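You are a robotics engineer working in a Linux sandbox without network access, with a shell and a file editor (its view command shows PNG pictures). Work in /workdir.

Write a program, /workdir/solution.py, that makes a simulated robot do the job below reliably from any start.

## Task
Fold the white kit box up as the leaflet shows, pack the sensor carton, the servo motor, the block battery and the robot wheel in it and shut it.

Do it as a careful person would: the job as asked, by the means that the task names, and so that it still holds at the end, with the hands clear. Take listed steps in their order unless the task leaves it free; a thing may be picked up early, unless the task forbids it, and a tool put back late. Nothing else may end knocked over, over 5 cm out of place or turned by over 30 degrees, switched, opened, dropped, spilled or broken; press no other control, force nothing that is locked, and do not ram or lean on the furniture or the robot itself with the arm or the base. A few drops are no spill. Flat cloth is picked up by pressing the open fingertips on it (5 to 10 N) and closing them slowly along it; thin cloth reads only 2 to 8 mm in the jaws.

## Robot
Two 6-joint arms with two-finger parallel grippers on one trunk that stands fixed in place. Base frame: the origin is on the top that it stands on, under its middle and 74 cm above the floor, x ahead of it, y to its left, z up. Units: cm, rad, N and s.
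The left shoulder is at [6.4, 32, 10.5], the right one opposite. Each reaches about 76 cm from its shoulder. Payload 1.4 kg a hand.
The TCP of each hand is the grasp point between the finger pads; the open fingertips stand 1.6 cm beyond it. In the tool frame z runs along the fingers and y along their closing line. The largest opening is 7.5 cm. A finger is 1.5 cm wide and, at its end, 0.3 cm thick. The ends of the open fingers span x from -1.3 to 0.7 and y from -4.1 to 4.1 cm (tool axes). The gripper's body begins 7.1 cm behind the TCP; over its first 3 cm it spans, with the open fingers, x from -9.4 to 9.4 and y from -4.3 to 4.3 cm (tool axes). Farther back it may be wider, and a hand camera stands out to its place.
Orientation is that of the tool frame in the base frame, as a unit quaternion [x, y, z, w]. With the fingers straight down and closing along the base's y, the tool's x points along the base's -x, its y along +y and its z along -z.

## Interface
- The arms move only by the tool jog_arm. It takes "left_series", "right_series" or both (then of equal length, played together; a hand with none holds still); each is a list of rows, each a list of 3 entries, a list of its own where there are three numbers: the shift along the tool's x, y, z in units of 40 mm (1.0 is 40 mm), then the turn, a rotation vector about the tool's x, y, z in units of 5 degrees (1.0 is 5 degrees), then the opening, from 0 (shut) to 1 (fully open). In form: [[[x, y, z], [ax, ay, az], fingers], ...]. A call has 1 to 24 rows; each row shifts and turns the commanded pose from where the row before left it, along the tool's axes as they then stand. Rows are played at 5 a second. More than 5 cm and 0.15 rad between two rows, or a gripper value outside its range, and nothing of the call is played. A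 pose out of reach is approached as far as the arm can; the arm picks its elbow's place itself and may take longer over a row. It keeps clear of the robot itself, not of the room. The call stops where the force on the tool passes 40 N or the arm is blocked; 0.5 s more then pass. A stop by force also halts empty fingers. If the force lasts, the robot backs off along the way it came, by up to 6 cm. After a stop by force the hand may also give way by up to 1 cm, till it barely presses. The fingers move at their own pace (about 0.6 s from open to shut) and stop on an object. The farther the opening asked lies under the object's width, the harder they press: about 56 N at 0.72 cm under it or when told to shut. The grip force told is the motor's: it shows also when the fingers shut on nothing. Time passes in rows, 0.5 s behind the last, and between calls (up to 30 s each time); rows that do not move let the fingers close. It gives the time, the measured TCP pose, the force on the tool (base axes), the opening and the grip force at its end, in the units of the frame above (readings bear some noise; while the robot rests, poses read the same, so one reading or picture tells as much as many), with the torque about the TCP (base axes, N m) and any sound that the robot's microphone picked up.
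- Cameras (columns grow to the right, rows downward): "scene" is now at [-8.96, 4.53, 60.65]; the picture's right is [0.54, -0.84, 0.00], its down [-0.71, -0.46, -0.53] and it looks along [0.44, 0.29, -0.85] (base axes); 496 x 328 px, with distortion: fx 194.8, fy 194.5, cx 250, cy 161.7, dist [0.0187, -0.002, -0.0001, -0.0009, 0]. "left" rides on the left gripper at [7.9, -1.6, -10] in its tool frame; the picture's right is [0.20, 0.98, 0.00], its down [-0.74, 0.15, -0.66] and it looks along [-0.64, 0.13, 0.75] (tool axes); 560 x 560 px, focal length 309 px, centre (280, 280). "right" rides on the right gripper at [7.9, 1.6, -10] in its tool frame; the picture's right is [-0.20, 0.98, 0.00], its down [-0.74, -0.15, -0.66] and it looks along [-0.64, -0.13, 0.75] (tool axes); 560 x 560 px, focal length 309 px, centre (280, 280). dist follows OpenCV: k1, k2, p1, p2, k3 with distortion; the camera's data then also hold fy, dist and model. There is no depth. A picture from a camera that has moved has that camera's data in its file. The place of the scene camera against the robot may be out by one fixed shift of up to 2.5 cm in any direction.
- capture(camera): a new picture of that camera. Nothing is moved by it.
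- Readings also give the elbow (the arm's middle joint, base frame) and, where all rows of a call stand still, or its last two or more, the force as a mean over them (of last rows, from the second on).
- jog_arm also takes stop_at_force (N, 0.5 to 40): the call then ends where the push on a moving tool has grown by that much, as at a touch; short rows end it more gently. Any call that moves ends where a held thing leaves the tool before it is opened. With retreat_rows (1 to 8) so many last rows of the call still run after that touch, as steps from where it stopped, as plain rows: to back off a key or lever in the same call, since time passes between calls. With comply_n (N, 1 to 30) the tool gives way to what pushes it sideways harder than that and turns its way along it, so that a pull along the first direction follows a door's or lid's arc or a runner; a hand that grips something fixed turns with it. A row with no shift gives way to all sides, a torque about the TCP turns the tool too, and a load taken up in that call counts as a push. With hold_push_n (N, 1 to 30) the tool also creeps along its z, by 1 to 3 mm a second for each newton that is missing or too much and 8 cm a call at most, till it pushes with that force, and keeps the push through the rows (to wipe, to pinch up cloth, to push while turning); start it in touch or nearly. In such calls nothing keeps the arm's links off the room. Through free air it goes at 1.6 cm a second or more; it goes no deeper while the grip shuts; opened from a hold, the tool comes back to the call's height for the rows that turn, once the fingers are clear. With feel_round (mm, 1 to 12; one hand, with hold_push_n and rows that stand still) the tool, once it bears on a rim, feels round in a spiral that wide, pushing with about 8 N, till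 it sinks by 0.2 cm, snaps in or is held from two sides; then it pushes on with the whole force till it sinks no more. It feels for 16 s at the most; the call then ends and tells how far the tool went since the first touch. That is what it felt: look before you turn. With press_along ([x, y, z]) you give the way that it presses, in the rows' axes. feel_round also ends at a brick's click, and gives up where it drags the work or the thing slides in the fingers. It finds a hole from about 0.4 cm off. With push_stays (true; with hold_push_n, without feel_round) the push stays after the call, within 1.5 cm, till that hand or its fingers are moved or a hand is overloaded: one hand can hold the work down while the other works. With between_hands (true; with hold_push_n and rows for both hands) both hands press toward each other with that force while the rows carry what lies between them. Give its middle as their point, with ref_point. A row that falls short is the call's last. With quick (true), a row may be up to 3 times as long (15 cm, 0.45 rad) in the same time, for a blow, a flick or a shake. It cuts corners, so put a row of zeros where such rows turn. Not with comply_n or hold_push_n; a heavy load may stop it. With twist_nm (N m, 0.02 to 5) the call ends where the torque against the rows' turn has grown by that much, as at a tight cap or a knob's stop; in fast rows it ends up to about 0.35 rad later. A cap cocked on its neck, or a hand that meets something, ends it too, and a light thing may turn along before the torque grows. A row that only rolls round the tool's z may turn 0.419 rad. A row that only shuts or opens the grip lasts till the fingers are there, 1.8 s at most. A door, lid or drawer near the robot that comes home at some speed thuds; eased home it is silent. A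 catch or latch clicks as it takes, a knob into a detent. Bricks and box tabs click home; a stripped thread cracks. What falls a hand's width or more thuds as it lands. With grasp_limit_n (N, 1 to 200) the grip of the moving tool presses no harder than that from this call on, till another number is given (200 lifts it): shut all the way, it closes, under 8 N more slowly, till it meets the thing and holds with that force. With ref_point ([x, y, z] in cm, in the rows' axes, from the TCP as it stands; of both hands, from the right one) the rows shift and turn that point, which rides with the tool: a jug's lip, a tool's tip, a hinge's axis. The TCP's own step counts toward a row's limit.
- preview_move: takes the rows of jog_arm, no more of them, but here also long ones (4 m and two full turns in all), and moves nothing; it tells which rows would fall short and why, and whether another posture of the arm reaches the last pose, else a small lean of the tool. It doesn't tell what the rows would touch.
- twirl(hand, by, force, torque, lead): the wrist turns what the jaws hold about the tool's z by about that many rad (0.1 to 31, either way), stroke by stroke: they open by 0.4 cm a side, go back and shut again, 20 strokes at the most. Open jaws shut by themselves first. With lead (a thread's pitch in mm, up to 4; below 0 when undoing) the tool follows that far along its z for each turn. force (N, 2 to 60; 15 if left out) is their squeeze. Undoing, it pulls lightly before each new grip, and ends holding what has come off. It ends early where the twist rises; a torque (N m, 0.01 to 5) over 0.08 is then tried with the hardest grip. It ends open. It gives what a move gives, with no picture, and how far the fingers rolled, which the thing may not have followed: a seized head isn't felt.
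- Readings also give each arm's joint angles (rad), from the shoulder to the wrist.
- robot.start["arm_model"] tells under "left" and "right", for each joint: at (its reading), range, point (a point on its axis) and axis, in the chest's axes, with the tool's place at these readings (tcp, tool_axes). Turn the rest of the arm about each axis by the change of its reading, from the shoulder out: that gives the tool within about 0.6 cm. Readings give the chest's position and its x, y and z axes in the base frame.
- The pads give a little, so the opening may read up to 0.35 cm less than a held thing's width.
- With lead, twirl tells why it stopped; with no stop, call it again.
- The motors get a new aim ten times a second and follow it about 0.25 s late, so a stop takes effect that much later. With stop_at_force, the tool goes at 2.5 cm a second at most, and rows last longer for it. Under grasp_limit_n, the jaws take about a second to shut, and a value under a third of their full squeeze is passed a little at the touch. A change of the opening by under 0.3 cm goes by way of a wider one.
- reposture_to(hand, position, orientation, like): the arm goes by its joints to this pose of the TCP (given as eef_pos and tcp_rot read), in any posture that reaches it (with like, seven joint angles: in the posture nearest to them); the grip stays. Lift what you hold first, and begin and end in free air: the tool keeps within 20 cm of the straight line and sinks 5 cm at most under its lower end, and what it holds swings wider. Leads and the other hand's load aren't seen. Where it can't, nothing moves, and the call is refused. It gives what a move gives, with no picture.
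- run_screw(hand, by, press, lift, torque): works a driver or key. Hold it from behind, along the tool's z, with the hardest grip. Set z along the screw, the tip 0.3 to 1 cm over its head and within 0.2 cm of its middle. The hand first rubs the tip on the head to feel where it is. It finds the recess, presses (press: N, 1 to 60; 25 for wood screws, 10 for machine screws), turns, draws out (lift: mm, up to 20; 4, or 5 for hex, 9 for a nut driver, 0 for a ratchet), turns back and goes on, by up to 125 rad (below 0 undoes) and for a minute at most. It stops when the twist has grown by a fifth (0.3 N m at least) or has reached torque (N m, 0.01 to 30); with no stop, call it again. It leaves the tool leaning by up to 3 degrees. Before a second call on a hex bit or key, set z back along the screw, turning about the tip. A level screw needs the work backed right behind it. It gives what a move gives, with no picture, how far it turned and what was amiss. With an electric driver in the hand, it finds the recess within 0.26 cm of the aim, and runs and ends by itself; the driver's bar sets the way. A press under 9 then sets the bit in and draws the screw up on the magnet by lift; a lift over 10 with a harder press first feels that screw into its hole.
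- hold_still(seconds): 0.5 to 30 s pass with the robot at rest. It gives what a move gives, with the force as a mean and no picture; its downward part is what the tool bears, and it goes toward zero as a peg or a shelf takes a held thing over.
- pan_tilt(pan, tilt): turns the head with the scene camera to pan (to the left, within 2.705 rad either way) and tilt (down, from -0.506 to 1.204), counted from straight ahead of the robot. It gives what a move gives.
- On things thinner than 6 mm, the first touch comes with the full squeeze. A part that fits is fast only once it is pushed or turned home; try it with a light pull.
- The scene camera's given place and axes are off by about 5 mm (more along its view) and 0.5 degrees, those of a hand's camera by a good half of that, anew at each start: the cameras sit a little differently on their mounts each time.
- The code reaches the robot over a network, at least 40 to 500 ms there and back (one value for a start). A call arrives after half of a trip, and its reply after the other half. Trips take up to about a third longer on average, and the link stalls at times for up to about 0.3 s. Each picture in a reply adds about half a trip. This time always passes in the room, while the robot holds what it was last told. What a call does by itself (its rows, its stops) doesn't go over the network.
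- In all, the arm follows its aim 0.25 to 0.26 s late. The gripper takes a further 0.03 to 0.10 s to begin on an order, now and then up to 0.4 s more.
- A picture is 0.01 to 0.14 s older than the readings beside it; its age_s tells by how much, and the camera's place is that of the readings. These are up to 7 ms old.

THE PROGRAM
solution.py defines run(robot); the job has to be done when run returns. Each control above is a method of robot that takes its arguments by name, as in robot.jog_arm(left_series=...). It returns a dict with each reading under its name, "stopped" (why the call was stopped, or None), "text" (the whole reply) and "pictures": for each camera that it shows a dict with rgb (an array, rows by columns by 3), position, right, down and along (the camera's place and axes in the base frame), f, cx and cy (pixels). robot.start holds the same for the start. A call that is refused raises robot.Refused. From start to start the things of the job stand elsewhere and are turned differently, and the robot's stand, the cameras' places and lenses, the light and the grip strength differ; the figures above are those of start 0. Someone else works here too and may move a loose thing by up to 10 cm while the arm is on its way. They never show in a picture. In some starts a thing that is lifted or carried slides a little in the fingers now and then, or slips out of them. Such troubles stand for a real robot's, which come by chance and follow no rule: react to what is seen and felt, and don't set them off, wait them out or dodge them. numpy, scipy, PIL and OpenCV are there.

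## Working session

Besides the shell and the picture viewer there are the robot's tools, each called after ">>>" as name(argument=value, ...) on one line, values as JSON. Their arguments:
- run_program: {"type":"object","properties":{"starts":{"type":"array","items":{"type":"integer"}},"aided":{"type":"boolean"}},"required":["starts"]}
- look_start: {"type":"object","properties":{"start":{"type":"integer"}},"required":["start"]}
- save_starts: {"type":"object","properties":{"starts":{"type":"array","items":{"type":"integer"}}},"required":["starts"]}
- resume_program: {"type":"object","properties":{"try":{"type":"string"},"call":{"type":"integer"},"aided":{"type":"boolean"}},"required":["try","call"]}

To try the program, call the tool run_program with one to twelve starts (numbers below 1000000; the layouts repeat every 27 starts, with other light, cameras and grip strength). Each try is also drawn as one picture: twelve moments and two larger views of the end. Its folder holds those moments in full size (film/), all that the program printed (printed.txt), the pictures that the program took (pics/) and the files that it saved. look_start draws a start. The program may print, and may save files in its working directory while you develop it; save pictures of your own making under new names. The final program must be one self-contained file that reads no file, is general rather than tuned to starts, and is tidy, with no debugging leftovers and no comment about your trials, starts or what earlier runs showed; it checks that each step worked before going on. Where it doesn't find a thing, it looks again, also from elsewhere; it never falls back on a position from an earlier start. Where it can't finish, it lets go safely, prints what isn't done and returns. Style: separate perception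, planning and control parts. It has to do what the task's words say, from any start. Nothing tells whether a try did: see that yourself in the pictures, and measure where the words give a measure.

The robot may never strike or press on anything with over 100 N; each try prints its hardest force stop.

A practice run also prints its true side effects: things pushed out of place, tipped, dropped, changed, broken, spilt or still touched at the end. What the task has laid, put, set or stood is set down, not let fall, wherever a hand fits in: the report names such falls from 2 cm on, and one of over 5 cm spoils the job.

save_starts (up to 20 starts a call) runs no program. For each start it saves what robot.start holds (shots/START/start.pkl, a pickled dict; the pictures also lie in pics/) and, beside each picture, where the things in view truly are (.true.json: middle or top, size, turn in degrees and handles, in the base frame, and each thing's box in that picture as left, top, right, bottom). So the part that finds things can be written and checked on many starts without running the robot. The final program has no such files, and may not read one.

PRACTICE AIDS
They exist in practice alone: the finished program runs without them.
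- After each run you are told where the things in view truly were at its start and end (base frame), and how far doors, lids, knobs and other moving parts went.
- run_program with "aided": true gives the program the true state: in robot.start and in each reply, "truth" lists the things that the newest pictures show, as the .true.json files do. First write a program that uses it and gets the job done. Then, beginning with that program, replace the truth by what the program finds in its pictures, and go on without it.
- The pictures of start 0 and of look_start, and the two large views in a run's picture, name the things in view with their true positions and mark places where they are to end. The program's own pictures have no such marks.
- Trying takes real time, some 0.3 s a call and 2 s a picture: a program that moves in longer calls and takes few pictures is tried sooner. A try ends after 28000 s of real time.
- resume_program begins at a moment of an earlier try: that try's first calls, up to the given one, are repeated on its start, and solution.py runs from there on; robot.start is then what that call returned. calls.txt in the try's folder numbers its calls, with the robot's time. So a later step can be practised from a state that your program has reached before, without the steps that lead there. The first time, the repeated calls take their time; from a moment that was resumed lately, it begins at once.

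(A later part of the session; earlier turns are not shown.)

```bash
cd /workdir; sed -n 178,234p src/b_zscene.py; sed -n 268,415p src/c_shapes.py
```

```text
# ------------------------------------------------------------------------------------------------------
# The parts
# ------------------------------------------------------------------------------------------------------

# What has the part's colour, as convex bodies in the part's own frame.
LOOKS = {'sensor carton': [block((5.4, 3.6, 1.8))], 'servo motor': [block((3.95, 3.5, 2), (0, -0.3)), block((5.3, 0.3, 2), (0, 0.55))],
         'block battery': [block((3.25, 2.55, 1.7), (-0.6, 0))], 'robot wheel': [np.array([1.65 * level(a) + 1.8 * Z for a in range(0, 360, 20)])]}


def filled(mask, gap):
    mask = cv2.morphologyEx(mask.astype(np.uint8), cv2.MORPH_CLOSE, np.ones((gap, gap)))
    return cv2.drawContours(mask, cv2.findContours(mask, cv2.RETR_EXTERNAL, cv2.CHAIN_APPROX_SIMPLE)[0], -1, 1, -1)


def spot_part(views, name, edges):
    """Roughly where a part's colour shows on the table, or None."""
    grid, layers = ground_grid((-30, 80), (-95, 95), 0.5), []
    for view in views:
        layers.append(look_up(view, filled(coloured(view, name), 3).astype(np.float32), grid + 2 * Z))
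    share = np.nansum(layers, 0) / np.maximum(np.isfinite(layers).sum(0), 1) * ((grid[..., :2] @ edges[:, :2].T + edges[:, 2]).min(-1) > 2)
    share = cv2.GaussianBlur(share, (0, 0), 2.5) - 1.2 * cv2.GaussianBlur(share, (0, 0), 9)
    return grid.reshape(-1, 3)[share.argmax()] + TRAY_FLOOR * Z if share.max() > 0.15 else None


def fit_part(view, name, near):
    """The place and the yaw of a part that stands near this place, and the share of its picture that this explains."""
    colour = cv2.morphologyEx(coloured(view, name).astype(np.uint8), cv2.MORPH_OPEN, np.ones((3, 3)))
    around = view.project(near + block((9, 9, 2)))
    low, high = np.clip([around.min(0), around.max(0)], 0, view.size).astype(int)
    crop = np.s_[low[1]:high[1], low[0]:high[0]]
    if not colour[crop].any():
        return near, 0.0, 0.0
    labels = cv2.connectedComponents(filled(colour[crop], 7))[1]
    seen, shown = labels == np.bincount(labels.ravel())[1:].argmax() + 1, view.hidden[crop] == 0
    hull = cv2.fillConvexPoly(np.zeros(seen.shape, np.uint8), cv2.convexHull(cv2.findNonZero(seen.astype(np.uint8))), 1)
    seen |= (hull > 0) & (view.rgb[crop].min(2) > 130)  # labels and glare

    def overlap(pose):
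        drawn = np.zeros(seen.shape, np.uint8)
        for body in LOOKS[name]:
            pixels = view.project(body @ turn(Z, pose[2]).T + [*pose[:2], near[2]]) - low
            cv2.fillConvexPoly(drawn, cv2.convexHull((16 * pixels).astype(np.int32)), 1, shift=4)
        return (drawn & seen).sum() / max(((drawn & shown) | seen).sum(), 0.7 * drawn.sum(), 1)

    def climb(pose):
        for size in (0.6, 0.6, 0.3, 0.3, 0.15, 0.15, 0.07, 0.04):
            for step in np.diag([size, size, size / 2]):
                pose = max((pose, pose + step, pose - step), key=overlap)
        return pose

    pose = max((climb(np.r_[near[:2], yaw]) for yaw in np.arange(0, 6.2, np.pi / 4)), key=overlap)
    place, axes = np.r_[pose[:2], near[2]], turn(Z, pose[2])
    if name == 'block battery':
        cap, foot = nearest(log_colours(view, 1.5).max(2), view.project(place + np.array([(1.6, 0, 1.7), (-2.8, 0, 1.7)]) @ axes.T))
        if foot < cap:
            return place - 1.2 * axes[:, 0], pose[2] + np.pi, overlap(pose)
    return place, pose[2], overlap(pose)
        back = [at(a, force=torque * share / self.length) for a, share in np.linspace((self.end, 0.7), (min(self.rest + 2, 85), 0), 6)[1:]]
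        touch, clear = at(start), at(min(self.rest - 3, 70), gap=0.8).shifted(2 * (self.rest < 60) * self.out)
        ready = touch.shifted(2.2 * self.out)
        return [[from_above(ready.shifted(self.out), 7), ready], between(ready, touch, 0.8), arc, back + [clear, from_above(clear, 7)]]


class EarFold(Task):
    """A fingertip sweeps an ear round. It pushes low and leans off the card, so that the side hardly tilts."""

    hold_force, end = -14 * Z, 162

    @staticmethod
    def due(angles, name, tries):
        return angles[name] < (60 if tries else 68) and angles['front wall' if name in FRONT_EARS else 'back wall'] < 25

    def __init__(self, angles, name):
        super().__init__(angles, name)
        self.mirror, side = np.array([1 if name in FRONT_EARS else -1, name[1], 0]), ('side', name[1])
        self.outcome = {name: (84, 12), side: (angles[side], 6)}
        self.states = [{**angles, name: angle} for angle in np.linspace(angles[name], self.end, 6)]
        self.hold_on, self.near = ('bottom', 'back wall' if self.mirror[0] > 0 else 'front wall'), 3 * self.mirror
        self.facing = self.mirror * X
        self.options = [(np.linalg.norm(lean) / 50 + abs(blades) / 200, (blades, lean))
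                        for blades in (0, 15, -15) for lean in leans((-10, 5, 20), (-15, 0, 15), X)]

    def legs(self, blades, lean):
        def at(angle, **how):
            angles, toward, leaning = {**self.angles, self.name: angle}, level(blades) * self.mirror, lean * self.mirror
            outside = -placement(self.name, angles)[0][:, 2]
            overhang = np.degrees(np.arctan(flank(hanging(toward, leaning), -outside, 0, 0)[1] @ outside))
            leaning = leaning + max(0, overhang + np.interp(angle, (50, 90, 140), (6, -6, 2))) * unit(outside * [1, 1, 0])
            return tip_on(self.name, angles, (10.8, 8.85) * self.mirror[:2], hanging(toward, leaning), **how)

        start, rest = self.angles[self.name], max(self.end / 2, self.angles[self.name])
        arc = [at(a, force=a / 60) for a in np.linspace(start, self.end, int((self.end - start) / 9) + 2)]
        ready, clear = at(start, gap=1.3), at(rest - 10, gap=0.6)
        return [[from_above(ready, 7), ready], arc, [at(a) for a in np.linspace(self.end - 10, rest, 7)] + [clear, from_above(clear, 7)]]


class FrontRoll(Task):
    """Rolls front wall, wall top and inner wall up over the ears, and squeezes them into a double wall.

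    Once the front wall stands, one finger pushes the inner wall over and down while the other comes to back the front wall.
    An inner wall that has been bent before is too limp to raise the front wall by; then the backing finger raises that.
    """

    hold_on, hold_force, least_worth, crosswise, middle = ('bottom',), -22 * Z, -0.5, True, 9 * X
    undone, holder_moves = {'front wall': (55, 15), 'wall top': (30, 15), 'inner wall': (65, 15)}, True
    # The leading fingertip's u and z, the share of the lean that is left, the opening, and the push along u and z.
    OVER_AND_DOWN = ((5.6, 7.5, 1, 4.4, -4, -1.5), (4.8, 7.0, 1, 4.2, -3.5, -4), (4.2, 6.3, 1, 3.7, -2.7, -5.5), (3.8, 5.3, 1, 3.5, -2, -7),
                     (3.7, 4.2, 0.9, 3.8, -1.5, -8), (4.0, 3.1, 0.5, 3.2, -0.5, -7), (4.7, 2.2, 0.1, 2.2, 0, -3))

    @staticmethod
    def due(angles, name, tries):
        return angles['front wall'] < 75 or angles['wall top'] + angles['inner wall'] < 150

    def __init__(self, angles, name):
        super().__init__(angles, name)
        self.outcome = {'front wall': (90, 2), 'wall top': (82, 3), 'inner wall': (97, 3), **dict.fromkeys(WALLS + FRONT_EARS, (89, 2))}
        self.still, self.limp = {**angles, **dict.fromkeys(FRONT_PARTS, 0)}, angles['wall top'] + angles['inner wall'] > 57
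        self.states, self.near, self.facing = [self.raised(wall) for wall in np.linspace(angles['front wall'], 90, 5)], -4 * X, -0.5 * X
        self.options = [(abs(v) / 6 + (across / 27) ** 2 + cost, (blades, v, out, across)) for blades in (1, -1) for v in (-3.5, -2, 0, 2, 3.5)
                        for out, cost in (((40, 0), (33, 0.3)) if self.limp else ((28, 0), (22, 0.3))) for across in (-30, -15, 0, 15, 30)]

    @staticmethod
    def growth(stop):
        """An inner wall that does not go down needs a push that is steeper."""
        return stop.force * (Z - 1.4 * X)

    def sequel(self, hand, option):
        return self.follow_up(FrontLatch, hand, *option[:2])

    def raised(self, wall):
        give = min((wall - self.angles['front wall']) / 2, 8 * (not self.limp))
        return {**self.angles, 'front wall': wall, **{name: self.angles[name] + give for name in FRONT_PARTS[1:]}}

    def legs(self, blades, v, out, across):
        def axes(share):
            return hanging(blades * Y, share * out * X + across * Y)

        def at(wall, **how):
            if self.limp:
                rim = np.interp(self.angles['wall top'] + self.angles['inner wall'], (65, 100), (11.9, 10.9))
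                return push_on('front wall', self.raised(wall), (rim, v), -X, 0.85, axes(1), opening=FULL_OPENING, finger=-finger, **how)
            return push_on('inner wall', self.raised(wall), (16.4, v), -X, np.interp(wall, (10, 50), (1.3, 2)), axes(1),
                           opening=np.interp(wall, (20, 60), (0, 4.4)), finger=finger, **how)

        finger, start, end = -int(np.sign(axes(1)[0, 1])), self.angles['front wall'], 90 if self.limp else 84
        forces = ((start, 90), (1, 5.7)) if self.limp else (start + np.array([0, 8, 70]), (1.5, 4, 3))
        up = [at(wall, force=np.interp(wall, *forces)) for wall in np.linspace(start, end, int(abs(end - start) / 5) + 2)]
        over = [Stop((u, v, z), axes(share), opening, fingertip(finger, opening), (along - 1.5 * self.limp, 0, down))
                for u, z, share, opening, along, down in self.OVER_AND_DOWN[3 * self.limp:] if u < max(up[-1].place[0], 4.75)]
        if self.limp:
            across_top = [up[-1].but(opening=opening, point=up[-1].point + finger * (FULL_OPENING - opening) / 2 * Y) for opening in np.linspace(7, 3.8, 9)]
        else:
            across_top, over = through(up[-1:] + over[:-4], 0.6), over[-4:]
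        ready = at(start, gap=2.2)
        return [[from_above(ready, 7 + 2 * self.limp), ready], [at(start, gap=1.1), at(start)], up, across_top,
                through(across_top[-1:] + over, 0.4), [FrontLatch.pinch(blades, v, across)] * 3]


class FrontLatch(Task):
    """One hand keeps the double wall together while the other presses its top down, till the tabs catch."""

    hold_on, hold_force, hold_clears, holder_moves = ('wall top',), -28 * (Z + 0.2 * X), WALLS + BACK_EARS, True

    def __init__(self, angles, hand, blades, v, across=0):
        super().__init__({**angles, **dict.fromkeys(FRONT_PARTS, 90)}, 'wall top')
        self.still, self.near, self.hands = {}, HALF_LENGTH * X, (hand,)
        heights = {lean: self.pinch(blades, v, lean).place[2] for lean in (-40, -28, -15, 0, 15, 28, 40)}
        self.options = [(abs(lean - across) / 100 + (z - 2.2) / 3, (blades, v, lean)) for lean, z in heights.items() if z < 3.3]

    @staticmethod
    def pinch(blades, v, across):
        """The fingers reach down as far as their sloping backs stay off the side."""
        lowest = WALL - (HALF_WIDTH - 0.8 - blades * v) * np.tan(np.radians(43 - blades * across))
        return Stop([HALF_LENGTH - 0.36, v, max(lowest, 2.2)], hanging(blades * Y, across * Y), 0.0)

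    def legs(self, *option):
        return [[self.pinch(*option)]]


class LidLift(Task):
    """Takes a standing wing between the fingers and lifts the lid by it, so far that it stays off the table.

    Where the hand turns less than the lid does, the wing pivots between the pads.
    """

    hold_on, hold_force = ('bottom',), -22 * Z
    options = [((first - last) / 70, (s, first, last)) for s in (1, -1) for first in (-40, -25, -10, 5) for last in {first, -40, -55} if last <= first]

    @staticmethod
    def due(angles, name, tries):
        return angles['back wall'] < 11

    def __init__(self, angles, name):
        super().__init__(angles, name)
        self.near, self.outcome = np.array([-3, 0, 0]), {'back wall': (20, 8), 'lid': (1, 5)}
        self.states = [{**angles, 'back wall': wall, 'lid': lid} for wall, lid in np.linspace((angles['back wall'], angles['lid']), (48, 7), 11)]

    def legs(self, s, first, last):
        stops, bend = [], {('wing', s): np.clip(self.angles['wing', s], 90, 105)}
        for angles, lean in zip(self.states, np.radians(np.linspace(first, last, len(self.states)))):
            wing = placement(('wing', s), {**angles, **bend})[0]
            axes = frame(wing @ [-np.sin(lean), -s * np.cos(lean), 0], -s * wing[:, 2])
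            lift = placement('lid', angles)[0][:, 2] * min(len(stops), 2.5)
            stops.append(pinch_on(('wing', s), {**angles, **bend}, (-18.5, 9.2 * s), axes).but(force=lift))
        ready, rest = stops[0].but(opening=3.0), stops[4].but(force=np.zeros(3))
```

```bash
cd /workdir; python3 -c "
from PIL import Image
import glob
ims=[Image.open(sorted(glob.glob('runs/055_start175/pics/%d_*.png'%c))[0]).convert('RGB') for c in (555,564,583,592,612,669)]
W=Image.new('RGB',(560*3,560*2))
for i,im in enumerate(ims): W.paste(im,(560*(i%3),560*(i//3)))
W.save('/tmp/v1.png')"; grep -n "battery" runs/055_start175/printed.txt | head -5; sed -n 556,572p runs/055_start175/calls.txt | cut -c1-150
```

```text
556 1024.8 s jog_arm
557 1025.7 s jog_arm
558 1026.5 s jog_arm
559 1027.4 s jog_arm
560 1028.9 s jog_arm
561 1031.4 s jog_arm
562 1033.0 s jog_arm
563 1038.3 s jog_arm
564 1038.4 s capture
565 1040.3 s jog_arm
566 1041.2 s jog_arm
567 1042.0 s jog_arm
568 1042.9 s jog_arm
569 1044.4 s jog_arm
570 1047.0 s jog_arm
571 1053.0 s jog_arm
572 1054.2 s jog_armTraceback (most recent call last):
  File "<string>", line 4, in <module>
    ims=[Image.open(sorted(glob.glob('runs/055_start175/pics/%d_*.png'%c))[0]).convert('RGB') for c in (555,564,583,592,612,669)]
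                    ~~~~~~~~~~~~~~~~~~~~~~~~~~~~~~~~~~~~~~~~~~~~~~~~~~~~~~^^^
IndexError: list index out of range
```

```bash
cd /workdir; ls runs/055_start175/pics | grep png | tr '\n' ' ' | cut -c1-1500
```

```text
000_left.png 000_right.png 000_scene.png 002_scene.png 004_scene.png 006_scene.png 008_scene.png 010_scene.png 012_scene.png 014_scene.png 022_left.png 025_left.png 027_left.png 030_left.png 032_left.png 037_right.png 039_right.png 042_right.png 044_right.png 047_right.png 051_left.png 062_left.png 066_right.png 071_left.png 099_left.png 104_left.png 115_left.png 117_left.png 127_left.png 130_left.png 134_right.png 158_right.png 161_scene.png 165_left.png 174_left.png 178_right.png 191_right.png 193_right.png 204_right.png 206_right.png 211_left.png 217_left.png 223_left.png 227_right.png 236_right.png 238_scene.png 242_left.png 251_left.png 253_left.png 257_right.png 263_right.png 267_right.png 272_left.png 277_left.png 282_left.png 290_left.png 292_left.png 302_left.png 304_scene.png 306_left.png 314_left.png 317_left.png 321_right.png 357_right.png 360_left.png 373_left.png 375_scene.png 377_left.png 387_left.png 389_left.png 402_left.png 404_left.png 416_left.png 419_left.png 423_right.png 440_right.png 445_right.png 449_left.png 471_left.png 475_right.png 487_right.png 490_left.png 495_right.png 506_right.png 510_left.png 514_right.png 521_right.png 523_scene.png 527_left.png 537_left.png 540_right.png 551_right.png 553_right.png 557_left.png 566_left.png 571_left.png 573_left.png 581_left.png 590_left.png 600_left.png 608_left.png 617_left.png 626_left.png 637_left.png 646_right.png 647_right.png 649_scene.png 651_right.png 659_right.png 661_right.png 663_right.png 666_
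```

```bash
cd /workdir; python3 -c "
from PIL import Image
import glob
ims=[Image.open(sorted(glob.glob('runs/055_start175/pics/%d_*.png'%c))[0]).convert('RGB') for c in (608,617,637,646,666,753)]
W=Image.new('RGB',(560*3,560*2))
for i,im in enumerate(ims): W.paste(im,(560*(i%3),560*(i//3)))
W.save('/tmp/v1.png')"
```

```text
(no output)
```

View /tmp/v1.png

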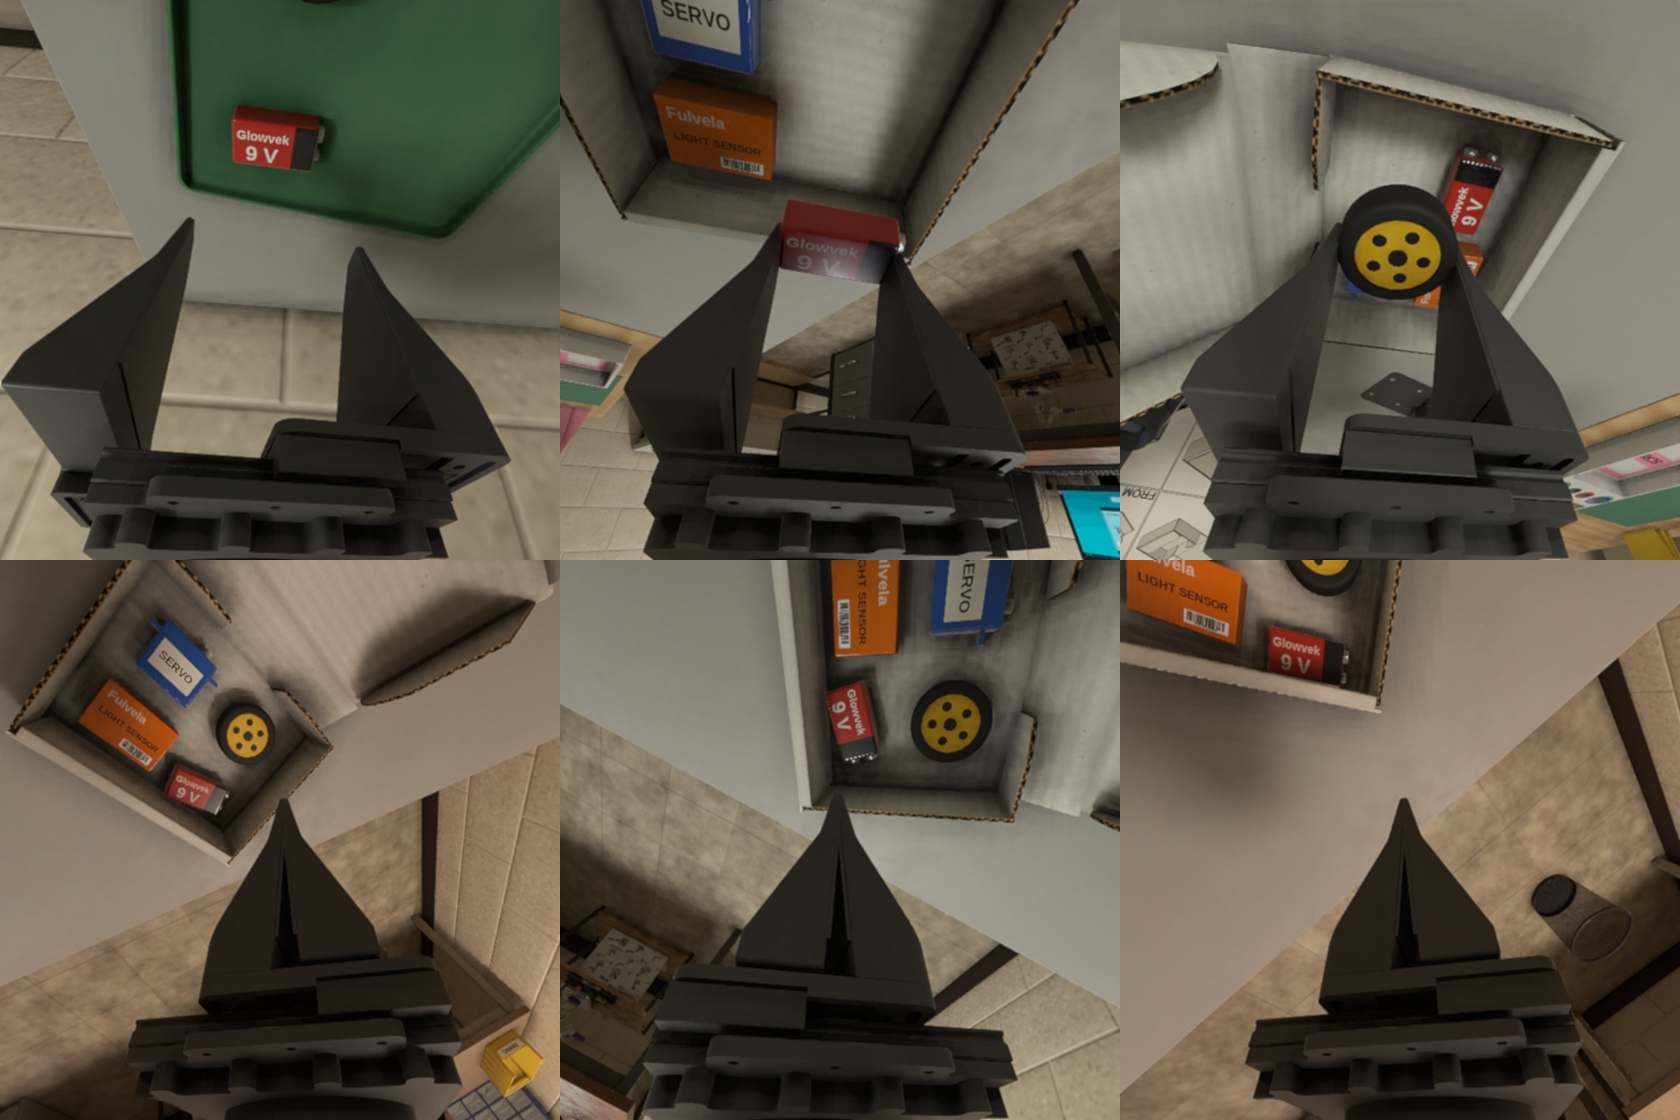

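```bash
cd /workdir; cat tools/lib.py | head -60; sed -n 95,239p src/c_plan.py
```

```text
import os; os.environ["OMP_NUM_THREADS"]=os.environ["OPENBLAS_NUM_THREADS"]="1"
import glob,pickle
_src=''.join(open(f).read() for f in sorted(glob.glob('/workdir/src/[a-e]_*.py'))+['/workdir/dev/harness.py']); open('/tmp/libsrc.py','w').write(_src)
exec(compile(_src,'/tmp/libsrc.py','exec'))
def load(run):
    d=glob.glob('/workdir/runs/%s'%run)[0]; return [x for f in sorted(glob.glob(d+'/log*.pkl')) for x in pickle.load(open(f,'rb'))],pickle.load(open(d+'/states.pkl','rb'))
def estimate_at(states,call):
    E=Estimate(); c=[l for l in states['looks'] if l[0]>=call] or states['looks'][-1:]; vars(E).update(pickle.loads(c[0][2])); return E
def show(log,states,calls):
    for i in calls:
        n,k,r=log[i]
        if 'time' not in r: print(i,n,k); continue
        E=estimate_at(states,i); o=''
        for h in HANDS:
            if h+'_series' not in k and n=='jog_arm' and not r['stopped']: continue
            q=inverse(h,np.array(r[h+'_eef_pos']),Rotation.from_quat(r[h+'_tcp_rot']).as_matrix())[0]; p,R=E.true_pose(h,q)
            o+=' %s n%d tip%s F%s w%.2f g%.0f'%(h[0],len(k.get(h+'_series',[])),((p+R@fingertip(0,0)-E.origin)@E.heading).round(2),(np.array(r[h+'_ft_force'])@E.heading).round(0),r[h+'_gripper_width'],r[h+'_gripper_force'])
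        print(i,n[:3],'t%.1f'%r['time'],o,r.get('heard') or '',(r['stopped'] or '')[:200])

def picture(log,i):
    p=dict(list(log[i][2]['pictures'].values())[0])
    if isinstance(p['rgb'],bytes): p['rgb']=cv2.imdecode(np.frombuffer(p['rgb'],np.uint8),1)[...,::-1].copy()
    return p
def captures(log):
    t=0; out=[]
    for i,(n,k,r) in enumerate(log):
        t=r.get('time',t)
        if n=='capture': out.append((t,i,k['camera']))
    return out

class Fake:
    def __init__(s,run,call=10**6):
        s.log,s.S=load(run); s.E=s.estimate=estimate_at(s.S,call); s.room=Room(s.E); s.room.table_edges,s.room.walls,solids,s.tray=s.S['room']
        for k,faces in solids.items(): s.room.solids[k]=Solid.__new__(Solid); s.room.solids[k].faces=faces
        s.planner=Planner(s.E,s.room); s.angles=s.E.angles
def ang(A): return ' '.join('%s%.0f'%(SHORT[k],a) for k,a in A.items() if abs(a)>1)
def call_at(log,t): return next(i for i,x in enumerate(log) if x[2].get('time',0)>=t)

def raised_panels(states, names=tuple(PANELS)):
    """The panels that stand off the table in any of these states of the box, each with its placement."""
    found = {}
    for angles in states:
        for name in names:
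            R, t = placement(name, angles)
            corners = PANELS[name].outline @ R[:, :2].T + t
            if corners[:, 2].max() > 0.35:
                found[name, corners.round(1).tobytes()] = PANELS[name], R, t, corners.min(0), corners.max(0)
    return list(found.values())


def card_clearance(centres, radii, panels, enough=3.0):
    """The least room between these panels and each set of balls in the box frame."""
    points, sizes = centres.reshape(-1, 3), np.broadcast_to(radii, centres.shape[:-1]).ravel()
    gaps = np.full(len(points), enough)
    low = np.flatnonzero(points[:, 2] - sizes < max([high[2] for *_, high in panels], default=0) + enough)
    points, sizes = points[low], sizes[low]
    for panel, R, t, lowest, highest in panels:
        near = np.flatnonzero(np.maximum(lowest - points, points - highest).max(1) < sizes + enough)
        local = (points[near] - t) @ R
        beside = (local[:, :2] @ panel.normals.T - (panel.outline * panel.normals).sum(1)).max(1, initial=0)
        gaps[low[near]] = np.minimum(gaps[low[near]], np.hypot(beside, local[:, 2] - CARD / 2) - CARD / 2 - sizes[near])
    return gaps.reshape(centres.shape[:-1]).min(-1, initial=enough)


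def body_clearance(hand, centres, radii):
    """Room toward the mast, the arm's own upper arm and the feet of both arms."""
    own = len(radii) - 11
    hand_balls, upper_arm = (centres[..., :own, :], radii[:own]), (centres[..., -4:, :], np.array([4, 4.5, 5.5, 7]))
    feet = [np.hypot(np.linalg.norm(centres[..., :own, :2] - shoulder(arm)[:2], axis=-1), np.maximum(centres[..., :own, 2] - top, 0)) - size
            for arm, top, size in ((hand, 8, FOOT_RADIUS - 1.5), (OTHER[hand], 12, FOOT_RADIUS))]
    feet += [np.linalg.norm(np.maximum(abs(centres[..., :own, :] - shoulder(hand) * [1, 1, 0]) - FOOT_PLATE, 0), axis=-1) - 0.5]
    return np.min([(np.linalg.norm(centres[..., :2], axis=-1) - MAST_RADIUS - np.minimum(radii, 4.4)).min(-1),
                   mutual_clearance(hand_balls, upper_arm), (np.min(feet, 0) - radii[:own]).min(-1)], 0)


def mutual_clearance(a, b):
    squares = (a[0] ** 2).sum(-1)[..., :, None] + (b[0] ** 2).sum(-1)[..., None, :] - 2 * a[0] @ np.swapaxes(b[0], -1, -2)
    return (np.sqrt(np.maximum(squares, 0)) - a[1][:, None] - b[1]).min((-1, -2))


class Room:
    """What the arms have to keep clear of."""

    def __init__(self, estimate):
        self.estimate, self.solids, self.walls, self.table_edges = estimate, {}, [], []
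        self.rng = np.random.default_rng(0)

    def furnish(self, edges, kinds):
        """Takes in the table's edges and what lies beyond each."""
        self.table_edges, self.walls = edges, [edge - 0.5 * Z for edge, kind in zip(edges, kinds) if kind == 'wall']
        for (a, b, c), kind in zip(edges, kinds):
            if kind == 'bench':
                self.solids['bench', a, b] = Solid(block((80, 300, 12), (-c - 44, 0)) @ turn(Z, np.arctan2(b, a)).T)

    def table_margin(self, points):
        return np.min([points[..., :2] @ edge[:2] + edge[2] for edge in self.table_edges] + [0 * points[..., 0] + 50], 0)

    def card_room(self, points):
        """Room for card at these points toward the things that stand about, and toward the robot's feet."""
        things = [points[..., :2] @ wall[:2] + wall[2] for wall in self.walls] + [solid.distance(points) for solid in self.solids.values()]
        feet = np.min([np.linalg.norm(points[..., :2] - foot[:2], axis=-1) - radius
                       for foot, radius in ((0 * X, 3.8), (shoulder('left'), 5), (shoulder('right'), 5))], 0)
        return np.min(things + [np.where(points[..., 2] > 1.5, feet - 0.5, 50)], 0), feet

    def fixed_clearance(self, centres, radii, low=0):
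        """Room toward the table, the walls and the things that stand about; the first `low` balls may be on the table."""
        gaps = [centres[..., 2] - CARD + 9 * (np.arange(len(radii)) < low)] + [centres[..., :2] @ wall[:2] + wall[2] for wall in self.walls]
        return (np.min(gaps + [solid.distance(centres) for solid in self.solids.values()], 0) - radii).min(-1)

    def in_box_frame(self, points):
        return (points - self.estimate.origin) @ self.estimate.heading

    def box_clearance(self, centres, radii, panels):
        return card_clearance(self.in_box_frame(centres), radii, panels)

    def panels(self):
        """The raised panels; a lid that is down may spring up again."""
        angles = self.estimate.angles
        return raised_panels([angles] + [{**angles, **SPRUNG_LID}] * bool(angles['lid'] > 75))

    def clearance(self, hand, q, opening, other, panels):
        balls = arm_balls(hand, q, opening)
        return np.min([self.fixed_clearance(*balls), body_clearance(hand, *balls) + 1, self.box_clearance(*balls, panels),
                       mutual_clearance(balls, other) - 0.5], 0)

    def route(self, hand, start, goal, opening, other, margin=2.0):
        """Joint angles by way of which an arm gets from start to goal through free air, or None."""
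        rng, scale = self.rng, np.array([30, 30, 25, 20, 17, 10])
        clearance = functools.partial(self.clearance, hand, opening=opening, other=other, panels=self.panels())
        ends = clearance(np.array([start, goal]))

        def free(a, b):
            q = np.linspace(a, b, int(np.linalg.norm((b - a) * scale) / 1.5) + 2)
            needed = np.minimum(margin, np.min([gap - 0.3 + 0.1 * np.linalg.norm((q - end) * scale, axis=1)
                                                for gap, end in zip(ends, (start, goal))], 0))
            return (clearance(q) >= needed).all()

        if free(start, goal):
            return [goal]
        for count, spread, margin in ((120, 0.3, margin), (400, 0.5, margin), (300, 0.3, np.clip(ends.min() - 0.5, 0.2, 1))):
            q = start + rng.uniform(-0.1, 1.1, (count, 1)) * (goal - start) + rng.normal(0, spread, (count, 6)) - [0, 0.15, 0.15, 0, 0, 0]
            lifted = [inverse(hand, p + way * d, R)[0] for p, R in (forward(hand, start), forward(hand, goal))
                      for way in (Z, -R[:, 2]) for d in (3, 7)]
            drawn_in = [np.r_[base, end[1:] - [back, 0.1, -0.15, 0, 0]] for end in (start, goal) for back in (0.2, 0.5)
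                        for base in np.linspace(start[0], goal[0], 4)]
            q = np.clip(np.vstack([lifted, drawn_in, q]), JOINT_MIN + 0.06, JOINT_MAX - 0.06)
            q = np.vstack([start, goal, q[clearance(q) > margin]])
            lengths = np.linalg.norm((q[:, None] - q) * scale, axis=-1) + 3
            checked = set()
            for _ in range(250):
                cost, before = dijkstra(lengths ** 1.1, indices=0, return_predecessors=True)
                if np.isinf(cost[1]):
                    break
                path = [1]
                while path[-1]:
                    path.append(before[path[-1]])
                for a, b in zip(path, path[1:]):
                    if (a, b) not in checked and not free(q[a], q[b]):
                        lengths[a, b] = lengths[b, a] = 0
                        break
                    checked.add((a, b))
                else:
                    return [q[i] for i in path[-2::-1]]
        return self.explore(start, goal, free)

    def explore(self, start, goal, free):
        """A way out of a tight spot, found by growing a tree of short free moves from both ends; or None."""
        trees = [[start]], [[goal]]
        for k in range(1600):
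            tree, other = trees[k % 2], trees[1 - k % 2]
            q = tree[self.rng.integers(len(tree))][-1] + self.rng.normal(0, self.rng.choice([0.08, 0.2, 0.4]), 6)
            q = np.clip(q, JOINT_MIN + 0.06, JOINT_MAX - 0.06)
            branch, mate = (ways[np.linalg.norm([way[-1] - q for way in ways], axis=1).argmin()] for ways in (tree, other))
            if free(branch[-1], q):
                tree.append(branch + [q])
                if free(q, mate[-1]):
                    rest, way = (tree[-1] + mate[::-1])[::1 - 2 * (k % 2)], []
                    while len(rest) > 1:
                        rest = rest[next((i for i in range(len(rest) - 1, 1, -1) if free(rest[0], rest[i])), 1):]
                        way.append(rest[0])
                    return way
        return None
```

```bash
cd /workdir; cat dev/harness.py; cat exp/all.py; cat src/f_run.py; cat mk.sh
```

```text
# ---------------------------------------------------------------- development harness
import pickle, time
np.set_printoptions(precision=2, suppress=True, linewidth=170)
RESUME = None
SHORT = {'bottom': 'b', 'front wall': 'FW', 'wall top': 'WT', 'inner wall': 'IW', 'back wall': 'BW', 'lid': 'LID', 'flap': 'FL'}
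TRUE = {'front wall': 'front wall', 'wall top': 'wall top', 'inner wall': 'inner wall', 'back wall': 'back wall', 'lid': 'lid', 'flap': 'lid flap'}
for s_, n_ in ((1, 'right'), (-1, 'left')):
    for k_, t_, a_ in (('side', 'side', 'S'), ('front ear', 'front ear', 'fe'), ('back ear', 'back ear', 'be'), ('wing', 'lid wing', 'W')):
        TRUE[k_, s_] = n_ + ' ' + t_; SHORT[k_, s_] = a_ + '+-'[s_ < 0]

class Rec:
    def __init__(self, robot):
        self.r = robot; self.start = robot.start; self.Refused = robot.Refused; self.log = [('start', {}, self.small(robot.start, ''))]; self.states = {}
    def small(self, out, n):
        pics = {c: {**p, 'rgb': cv2.imencode('.jpg', np.asarray(p['rgb'])[..., ::-1], [1, 90, cv2.IMWRITE_JPEG_SAMPLING_FACTOR, cv2.IMWRITE_JPEG_SAMPLING_FACTOR_444])[1].tobytes()} for c, p in out.get('pictures', {}).items() if n == 'capture'}
        return {**out, 'pictures': pics, 'text': out.get('text', '') if out.get('stopped') else ''}
    def __getattr__(self, n):
        def f(**k):
            try: out = getattr(self.r, n)(**k)
            except self.Refused as e: print('  ! refused', n, str(e)[:90]); raise
            self.log.append((n, k, self.small(out, n)))
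            if out.get('stopped'): print('  ! call', len(self.log) - 1, n, out['stopped'][11:75], [out[h + '_ft_force'] for h in HANDS])
            for key in out:
                if 'out of reach' in key or 'heard' in key: print('  !', key, out[key])
            return out
        return f

class Dev(Job):
    CHEAT = False; MOST_TIME = 2500; CONTACTS = 0; VIEW = (20, 25, (0, 0, 3), 44); SHOW = ()
    def __init__(self, robot, sim=None):
        Job.__init__(self, robot); self.sim = sim; self.E = self.estimate; self.mem = {}; self.ims = []; self.shown = {}; self.seen = {}; self.choice = None
        if RESUME:
            st = pickle.loads(bytes.fromhex(RESUME)); vars(self.E).update(st['E']); vars(self.arms).update(st['arms']); self.mem = st['mem']
            self.holding = {h: Stop(**v) for h, v in st.get('holding', {}).items()}
            self.room.table_edges, self.room.walls, solids, self.tray = st['room']
            for k, faces in solids.items(): self.room.solids[k] = Solid.__new__(Solid); self.room.solids[k].faces = faces
        if sim:
            self.arms.anchor = lambda hand: None
            self.room.walls = np.array([[0, -1, 55.]]); self.room.table_edges = np.array([[-1, 0, 47.]]); self.look('left'); self.tray = np.array([30., 70, 0]); self.check_tray = self.views_of = lambda *a: None
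    def mark(self, name):
        if self.sim: return
        self.robot.states[name] = (len(self.robot.log) - 1, pickle.dumps(dict(E={k: v for k, v in vars(self.E).items() if k != 'last_fit'}, mem=self.mem,
            holding={h: vars(s) for h, s in self.holding.items()}, arms={k: v for k, v in vars(self.arms).items() if k not in ('robot', 'estimate', 'reading', 'carrying')})))
    def things(self): return {t['name'].replace('white kit box ', ''): t for t in self.robot.log[-1][2].get('truth', [])}
    def true_angles(self):
        if self.sim: A = self.sim.angles(); return {k: A[v] for k, v in TRUE.items()}
        T = self.things(); self.seen.update({k: T[v]['now'] for k, v in TRUE.items() if v in T}); return self.seen
    def look(self, hand):
        if self.sim:
            o, B = self.sim.true_box(); self.E.place_box([*o[:2], np.arctan2(B[1, 0], B[0, 0])], .1, .01); self.E.angles.update(self.true_angles())
            self.E.angle_spread = {k: 0.7 for k in HINGES}; return True
        before = {k: v for k, v in vars(self.E).items() if k != 'last_fit'}; before = pickle.dumps(before)
        ok = Job.look(self, hand); f = self.E.last_fit; T = self.true_angles(); self.fresh = {k for k, v in TRUE.items() if v in self.things()}
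        self.robot.states.setdefault('looks', []).append((len(self.robot.log) - 1, hand, before, dict(T)))
        off = ' '.join('%s%.0f~%.0f(%.0f)' % (SHORT[k], self.angles[k], self.E.angle_spread[k], a) for k, a in T.items() if k in self.fresh and abs(a - self.angles[k]) > 3.5)
        if off or not ok: print('  look', hand[0], ok, f and '%.0f %.2f' % (f.weight, f.support), off)
        if self.CHEAT: self.E.angles.update(T)
        return ok
    STEP = 0
    def follow(self, hand, stops, grip_limit=None):
        if not self.STEP or len(stops) < 14 or grip_limit: return Job.follow(self, hand, stops, grip_limit)
        for i in range(0, len(stops), self.STEP): Job.follow(self, hand, stops[i:i + self.STEP]); self.note('step', hand)
    def tip(self, hand, finger=0):
        p, R = self.arms.pose(hand); return (p + R @ fingertip(finger, self.arms.width(hand)) - self.E.origin) @ self.E.heading
    def note(self, tag, hand=None):
        if tag == 'holds' and self.tip(hand)[2] < 1 and not isinstance(self.task, LidShut): return
        if tag.startswith('steer') and int(tag.split()[1].split('/')[0])%4: return
        out = '%-7s t%.0f ' % (tag, self.arms.reading['time'])
        if tag == 'ready' and self.choice:
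            out += '[%.1f %s %s] ' % (self.choice[0], self.choice[1][0], ' '.join(str(np.round(o, 1)[:2] if isinstance(o, np.ndarray) else SHORT.get(o, o)) for o in self.choice[2]))
            for h, s in self.holding.items(): out += 'hold %s lean %.0f ' % (s.place[:2], np.degrees(np.arccos(-s.axes[2, 2])))
        elif hand:
            t = self.tip(hand); out += '%s F%s w%.2f ' % (t.round(1), (self.arms.push(hand, self.E.origin + self.E.heading @ t) @ self.E.heading).round(0), self.arms.width(hand))
        if tag in ('touch', 'lifted'): out += '%s %s g%.0f ' % (self.tip(hand, 1).round(1), self.tip(hand, -1).round(1), self.arms.reading[hand + '_gripper_force'])
        A = dict(self.true_angles()) or dict(self.angles); out += ' '.join('%s%.0f' % (SHORT[k] + '=', a) for k, a in A.items() if abs(a - self.shown.get(k, 0)) > 1.4)
        self.shown.update({k: a for k, a in A.items() if abs(a - self.shown.get(k, 0)) > 1.4})
        if self.sim:
            o, B = self.sim.true_box(); m = (o - self.E.origin) @ self.E.heading; a = np.degrees(to_rotvec(B @ self.E.heading.T))
            if np.abs(m).max() > .15 or np.abs(a).max() > 1: out += ' box %s %s' % (m.round(1), a.round(0))
            if self.sim.hits: out += ' HITS %s' % self.sim.hits; self.sim.hits = {}
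            if self.CONTACTS: out += ' | ' + ', '.join('%s/%s %.0f' % (a, b, f) for (a, b), f in self.sim.contacts().items() if f > self.CONTACTS and 'table' not in a + b and 'bottom' not in a + b).replace('right', 'r').replace('left', 'l').replace('finger', 'f')
            if tag in self.SHOW: self.ims.append(self.sim.render(*self.VIEW, label=tag))
        elif 'white kit box' in self.things():
            b = self.things()['white kit box']; b = (b['centre'], b['yaw'], b['tilt'])
            if b != self.shown.get('box'): out += ' box %s %s t%s' % b; self.shown['box'] = b
        if tag in ('slid', 'end'): out += ' est %s' % (self.E.x[36:] * [1, 1, 57.3]).round(1)
        print(out)

def run(robot):
    rec = Rec(robot)
    try: main(Dev(rec))
    finally:
        for i in range(0, len(rec.log), 400): pickle.dump(rec.log[i:i + 400], open('log%d.pkl' % (i // 400), 'wb'))
        pickle.dump(rec.states, open('states.pkl', 'wb'))

def why(d, task, top=3):
    out = []; P = d.planner; panels = raised_panels([task.still])
    for cost, option, stops in task.paths:
        tcp, axes, opening, force = (np.array([getattr(s, k) for s in stops]) for k in ('tcp', 'axes', 'opening', 'force'))
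        for hand in HANDS:
            q, m = P.reach(hand, tcp, axes, force); c, r = arm_balls(hand, q, opening); k = BLADE_BALLS
            g = [m, d.room.fixed_clearance(c[0, :, k:], r[k:]), body_clearance(hand, c, r).min(0), d.room.box_clearance(c[0, :, task.touching:], r[task.touching:], panels)]
            out.append((round(min(x.min() for x in g), 1), hand, option, [(round(float(x.min()), 1), int(x.argmin())) for x in g], len(stops), q[0, m.argmin()]))
    for o in sorted(out, key=lambda o: -o[0])[:top]: print(*o)

def main(d):
    import sys, traceback; sys.stdout=open('out.txt','w',1); n=[0]
    def shut_lid(task):
        n[0]+=1; print('CALL', len(d.robot.log)-1); d.mark('shut%d' % n[0])
        if n[0]>3: raise Failed('enough')
        Job.shut_lid(d, task)
    d.shut_lid=shut_lid
    try: d.carry_out()
    except Exception as e: print('STOP',repr(e)[:150],[(f.name,f.lineno) for f in traceback.extract_tb(e.__traceback__)][-5:])
    d.note('end'); d.robot.states['room']=(d.room.table_edges,d.room.walls,{k:v.faces for k,v in d.room.solids.items()},d.tray)


def run(robot):
    Job(robot).carry_out()
#!/bin/bash
cat src/[a-e]_*.py dev/harness.py "$@" > solution.py; python3 -m py_compile solution.py
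```

```bash
cd /workdir; cat > /tmp/p1.py <<'E'
exec(open('tools/lib.py').read())
import re
for run in sorted(glob.glob('runs/05[345]_start*')):
    run=run[5:]
    try: log,S=load(run)
    except Exception as e: continue
    txt=open('runs/%s/out.txt'%run).read()
    opts=re.findall(r'== pack (\w+ \w+).*\n(?:(?!== ).*\n)*?ready +t(\d+) \[\S+ (\w) (\d+) (\S+) (\d+)\]',txt)
    if len(opts)<4: continue
    # after each placement: part in box frame by truth
    tend=int(opts[3][1])+45
    last={}; hist={n:[] for n in PARTS}; t=0; box=None
    for n,k,r in log:
        t=r.get('time',t)
        if t>tend: break
        T={x['name']:x for x in r.get('truth',[])}
        if n!='capture' or 'white kit box' not in T: continue
        b=T['white kit box']; H=turn(Z,np.radians(b['yaw']-90))
        for p in PARTS:
            if p in T:
                c=np.array(T[p].get('centre') or T[p].get('top')); d=(c-np.array(b['centre']))@H
                if abs(d[:2]).max()<9:
                    e=(round(d[0]-PARTS[p][1][0],1),round(d[1]-PARTS[p][1][1],1),int((T[p].get('yaw',0)-b['yaw']+90)%180-90) if 'wheel' not in p else 0)
                    if not hist[p] or max(abs(np.array(e)-hist[p][-1])*[1,1,.1])>.25: hist[p].append(e)
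    print(run[4:], ' | '.join('%s %s%s %s'%(o[0][:4],'uv'[abs(level(int(o[3])+int(o[5]))[1])<.6],o[4],' '.join('%.1f,%.1f,%d'%e for e in hist[o[0]])) for o in opts[:4]))
E
python3 /tmp/p1.py
```

```text
Traceback (most recent call last):
  File "/tmp/p1.py", line 25, in <module>
    print(run[4:], ' | '.join('%s %s%s %s'%(o[0][:4],'uv'[abs(level(int(o[3])+int(o[5]))[1])<.6],o[4],' '.join('%.1f,%.1f,%d'%e for e in hist[o[0]])) for o in opts[:4]))
                   ~~~~~~~~~~^^^^^^^^^^^^^^^^^^^^^^^^^^^^^^^^^^^^^^^^^^^^^^^^^^^^^^^^^^^^^^^^^^^^^^^^^^^^^^^^^^^^^^^^^^^^^^^^^^^^^^^^^^^^^^^^^^^^^^^^^^^^^^^^^^^^^^^^^^^
  File "/tmp/p1.py", line 25, in <genexpr>
    print(run[4:], ' | '.join('%s %s%s %s'%(o[0][:4],'uv'[abs(level(int(o[3])+int(o[5]))[1])<.6],o[4],' '.join('%.1f,%.1f,%d'%e for e in hist[o[0]])) for o in opts[:4]))
                                                     ~~~~^^^^^^^^^^^^^^^^^^^^^^^^^^^^^^^^^^^^^^^
TypeError: string indices must be integers, not 'numpy.bool'
```

```bash
cd /workdir; sed -i "s/'uv'\[abs(level(int(o\[3\])+int(o\[5\]))\[1\])<.6\]/'uv'[int(abs(level(int(o[3])+int(o[5]))[1])<.6)]/" /tmp/p1.py; python3 /tmp/p1.py
```

```text
start137 sens u0 0.5,-0.3,-1 -0.2,-0.1,0 0.7,-0.1,0 0.7,-0.4,1 | serv u0 0.1,-0.8,0 | bloc v-15 0.0,-0.8,4 -0.2,-0.5,4 | robo v0 0.7,-0.2,0 0.5,-0.5,0
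start141 sens v0 0.2,-0.0,1 0.7,0.0,1 | serv u-15 0.7,0.0,0 | bloc u0 -0.0,0.4,1 0.8,0.6,-2 | robo u0 -0.1,-0.0,0 0.4,-0.1,0
start143 sens u0 0.6,0.1,1 0.2,-0.2,1 | serv v0 0.7,-0.0,0 0.4,-0.1,0 | bloc v-15 0.2,-0.5,2 | robo v0 0.2,-0.1,0
start148 sens v0 -0.0,0.3,1 | serv v-15 0.5,0.6,-2 | bloc v0 0.2,0.6,5 0.5,0.7,2 0.8,0.9,2 | robo u0 0.3,-0.3,0
start152 sens v-15 -0.0,-0.1,0 | serv v0 0.5,-0.3,-1 -0.0,-0.0,0 | serv v-15 0.5,-0.3,-1 -0.0,-0.0,0 | bloc u0 0.7,-0.1,0 -0.1,0.1,0
start153 sens u0 0.0,0.3,0 -0.1,-0.1,0 | serv v0 0.0,0.1,0 | bloc v-15 -0.3,-0.1,3 | robo v0 0.2,0.1,0
start154 sens v-15 -0.2,0.4,-1 -0.4,0.7,-1 -0.5,0.3,-1 | serv v0 -0.2,0.6,-1 -0.5,0.1,-2 | bloc v-15 -0.5,0.9,0 -0.6,0.5,1 -0.5,0.6,-2 | robo v0 -0.1,0.1,0 -0.1,0.4,0
start158 sens v-15 -0.4,-0.0,0 0.2,0.0,-2 | serv u-15 -0.3,0.1,0 -0.1,0.4,-1 | bloc v0 -0.2,0.1,-1 0.2,-0.1,-1 | robo u0 -0.2,0.3,0
start163 sens v-15 -0.3,-0.3,-1 -0.3,-0.0,-1 0.5,-0.0,-1 | serv u0 -0.3,-0.1,0 -0.2,0.2,1 | bloc v-15 -0.4,-0.2,-1 | robo v-15 0.2,-0.2,0 -0.0,0.2,0
start174 sens v0 -0.2,0.2,-1 0.2,0.1,-1 | serv v-15 0.4,0.1,-2 | bloc v0 0.4,-0.3,0 1.0,0.1,-3 | robo u0 0.3,-0.1,0
start175 sens v-15 -0.3,-0.5,0 -0.4,-0.2,0 0.7,-0.3,-1 | serv u0 -0.1,-0.2,0 | bloc v-15 -0.1,-0.2,-1 1.5,-0.0,14 | robo u0 0.2,0.2,0
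start176 sens v-15 -0.6,0.1,-1 0.1,-0.1,0 | sens v-15 -0.6,0.1,-1 0.1,-0.1,0 | serv v0 -0.2,0.4,-1 -0.4,0.1,-1 | bloc u0 -0.5,0.6,0 -0.9,0.7,0
start177 sens v0 0.0,-0.1,-1 | sens v0 0.0,-0.1,-1 | serv v-30 0.6,-0.2,0 0.5,0.2,-1 | bloc v-15 0.8,0.2,3 0.5,0.3,3
start179 sens v0 0.3,0.3,0 1.2,0.0,-3 | serv u0 0.4,0.1,0 0.5,-0.3,0 | bloc v0 0.4,0.0,0 | robo v-15 0.6,0.1,0 0.9,-0.1,0
start181 sens v-15 -0.2,0.1,0 | serv u0 0.2,0.6,0 -0.2,0.0,0 | serv u0 0.2,0.6,0 -0.2,0.0,0 | bloc v-15 -0.1,0.1,0
start182 sens v-15 -0.0,0.2,0 | serv v0 0.8,-0.1,-1 0.3,0.0,-1 | bloc u0 0.2,0.2,0 -0.2,0.1,0 0.6,0.5,0 | robo u0 0.3,-0.2,0 -0.1,-0.4,0
start185 sens v-15 -0.2,-0.1,0 0.7,-0.1,-3 | serv u-15 0.4,0.4,0 0.2,0.1,0 | bloc v0 0.0,0.1,0 0.4,-0.1,0 | robo u0 0.1,-0.2,0
start186 sens v0 0.0,-0.2,0 | serv v-15 0.1,-0.4,-1 | bloc v0 0.1,-0.1,0 | robo v0 0.1,0.2,0
start188 sens v-15 -0.1,-0.4,0 -0.2,0.0,0 | serv u0 0.3,-0.2,0 0.1,0.2,-1 | bloc v-15 -0.3,-0.3,-1 -0.5,0.0,0 | robo v-15 0.0,-0.1,0 -0.3,-0.0,0
```

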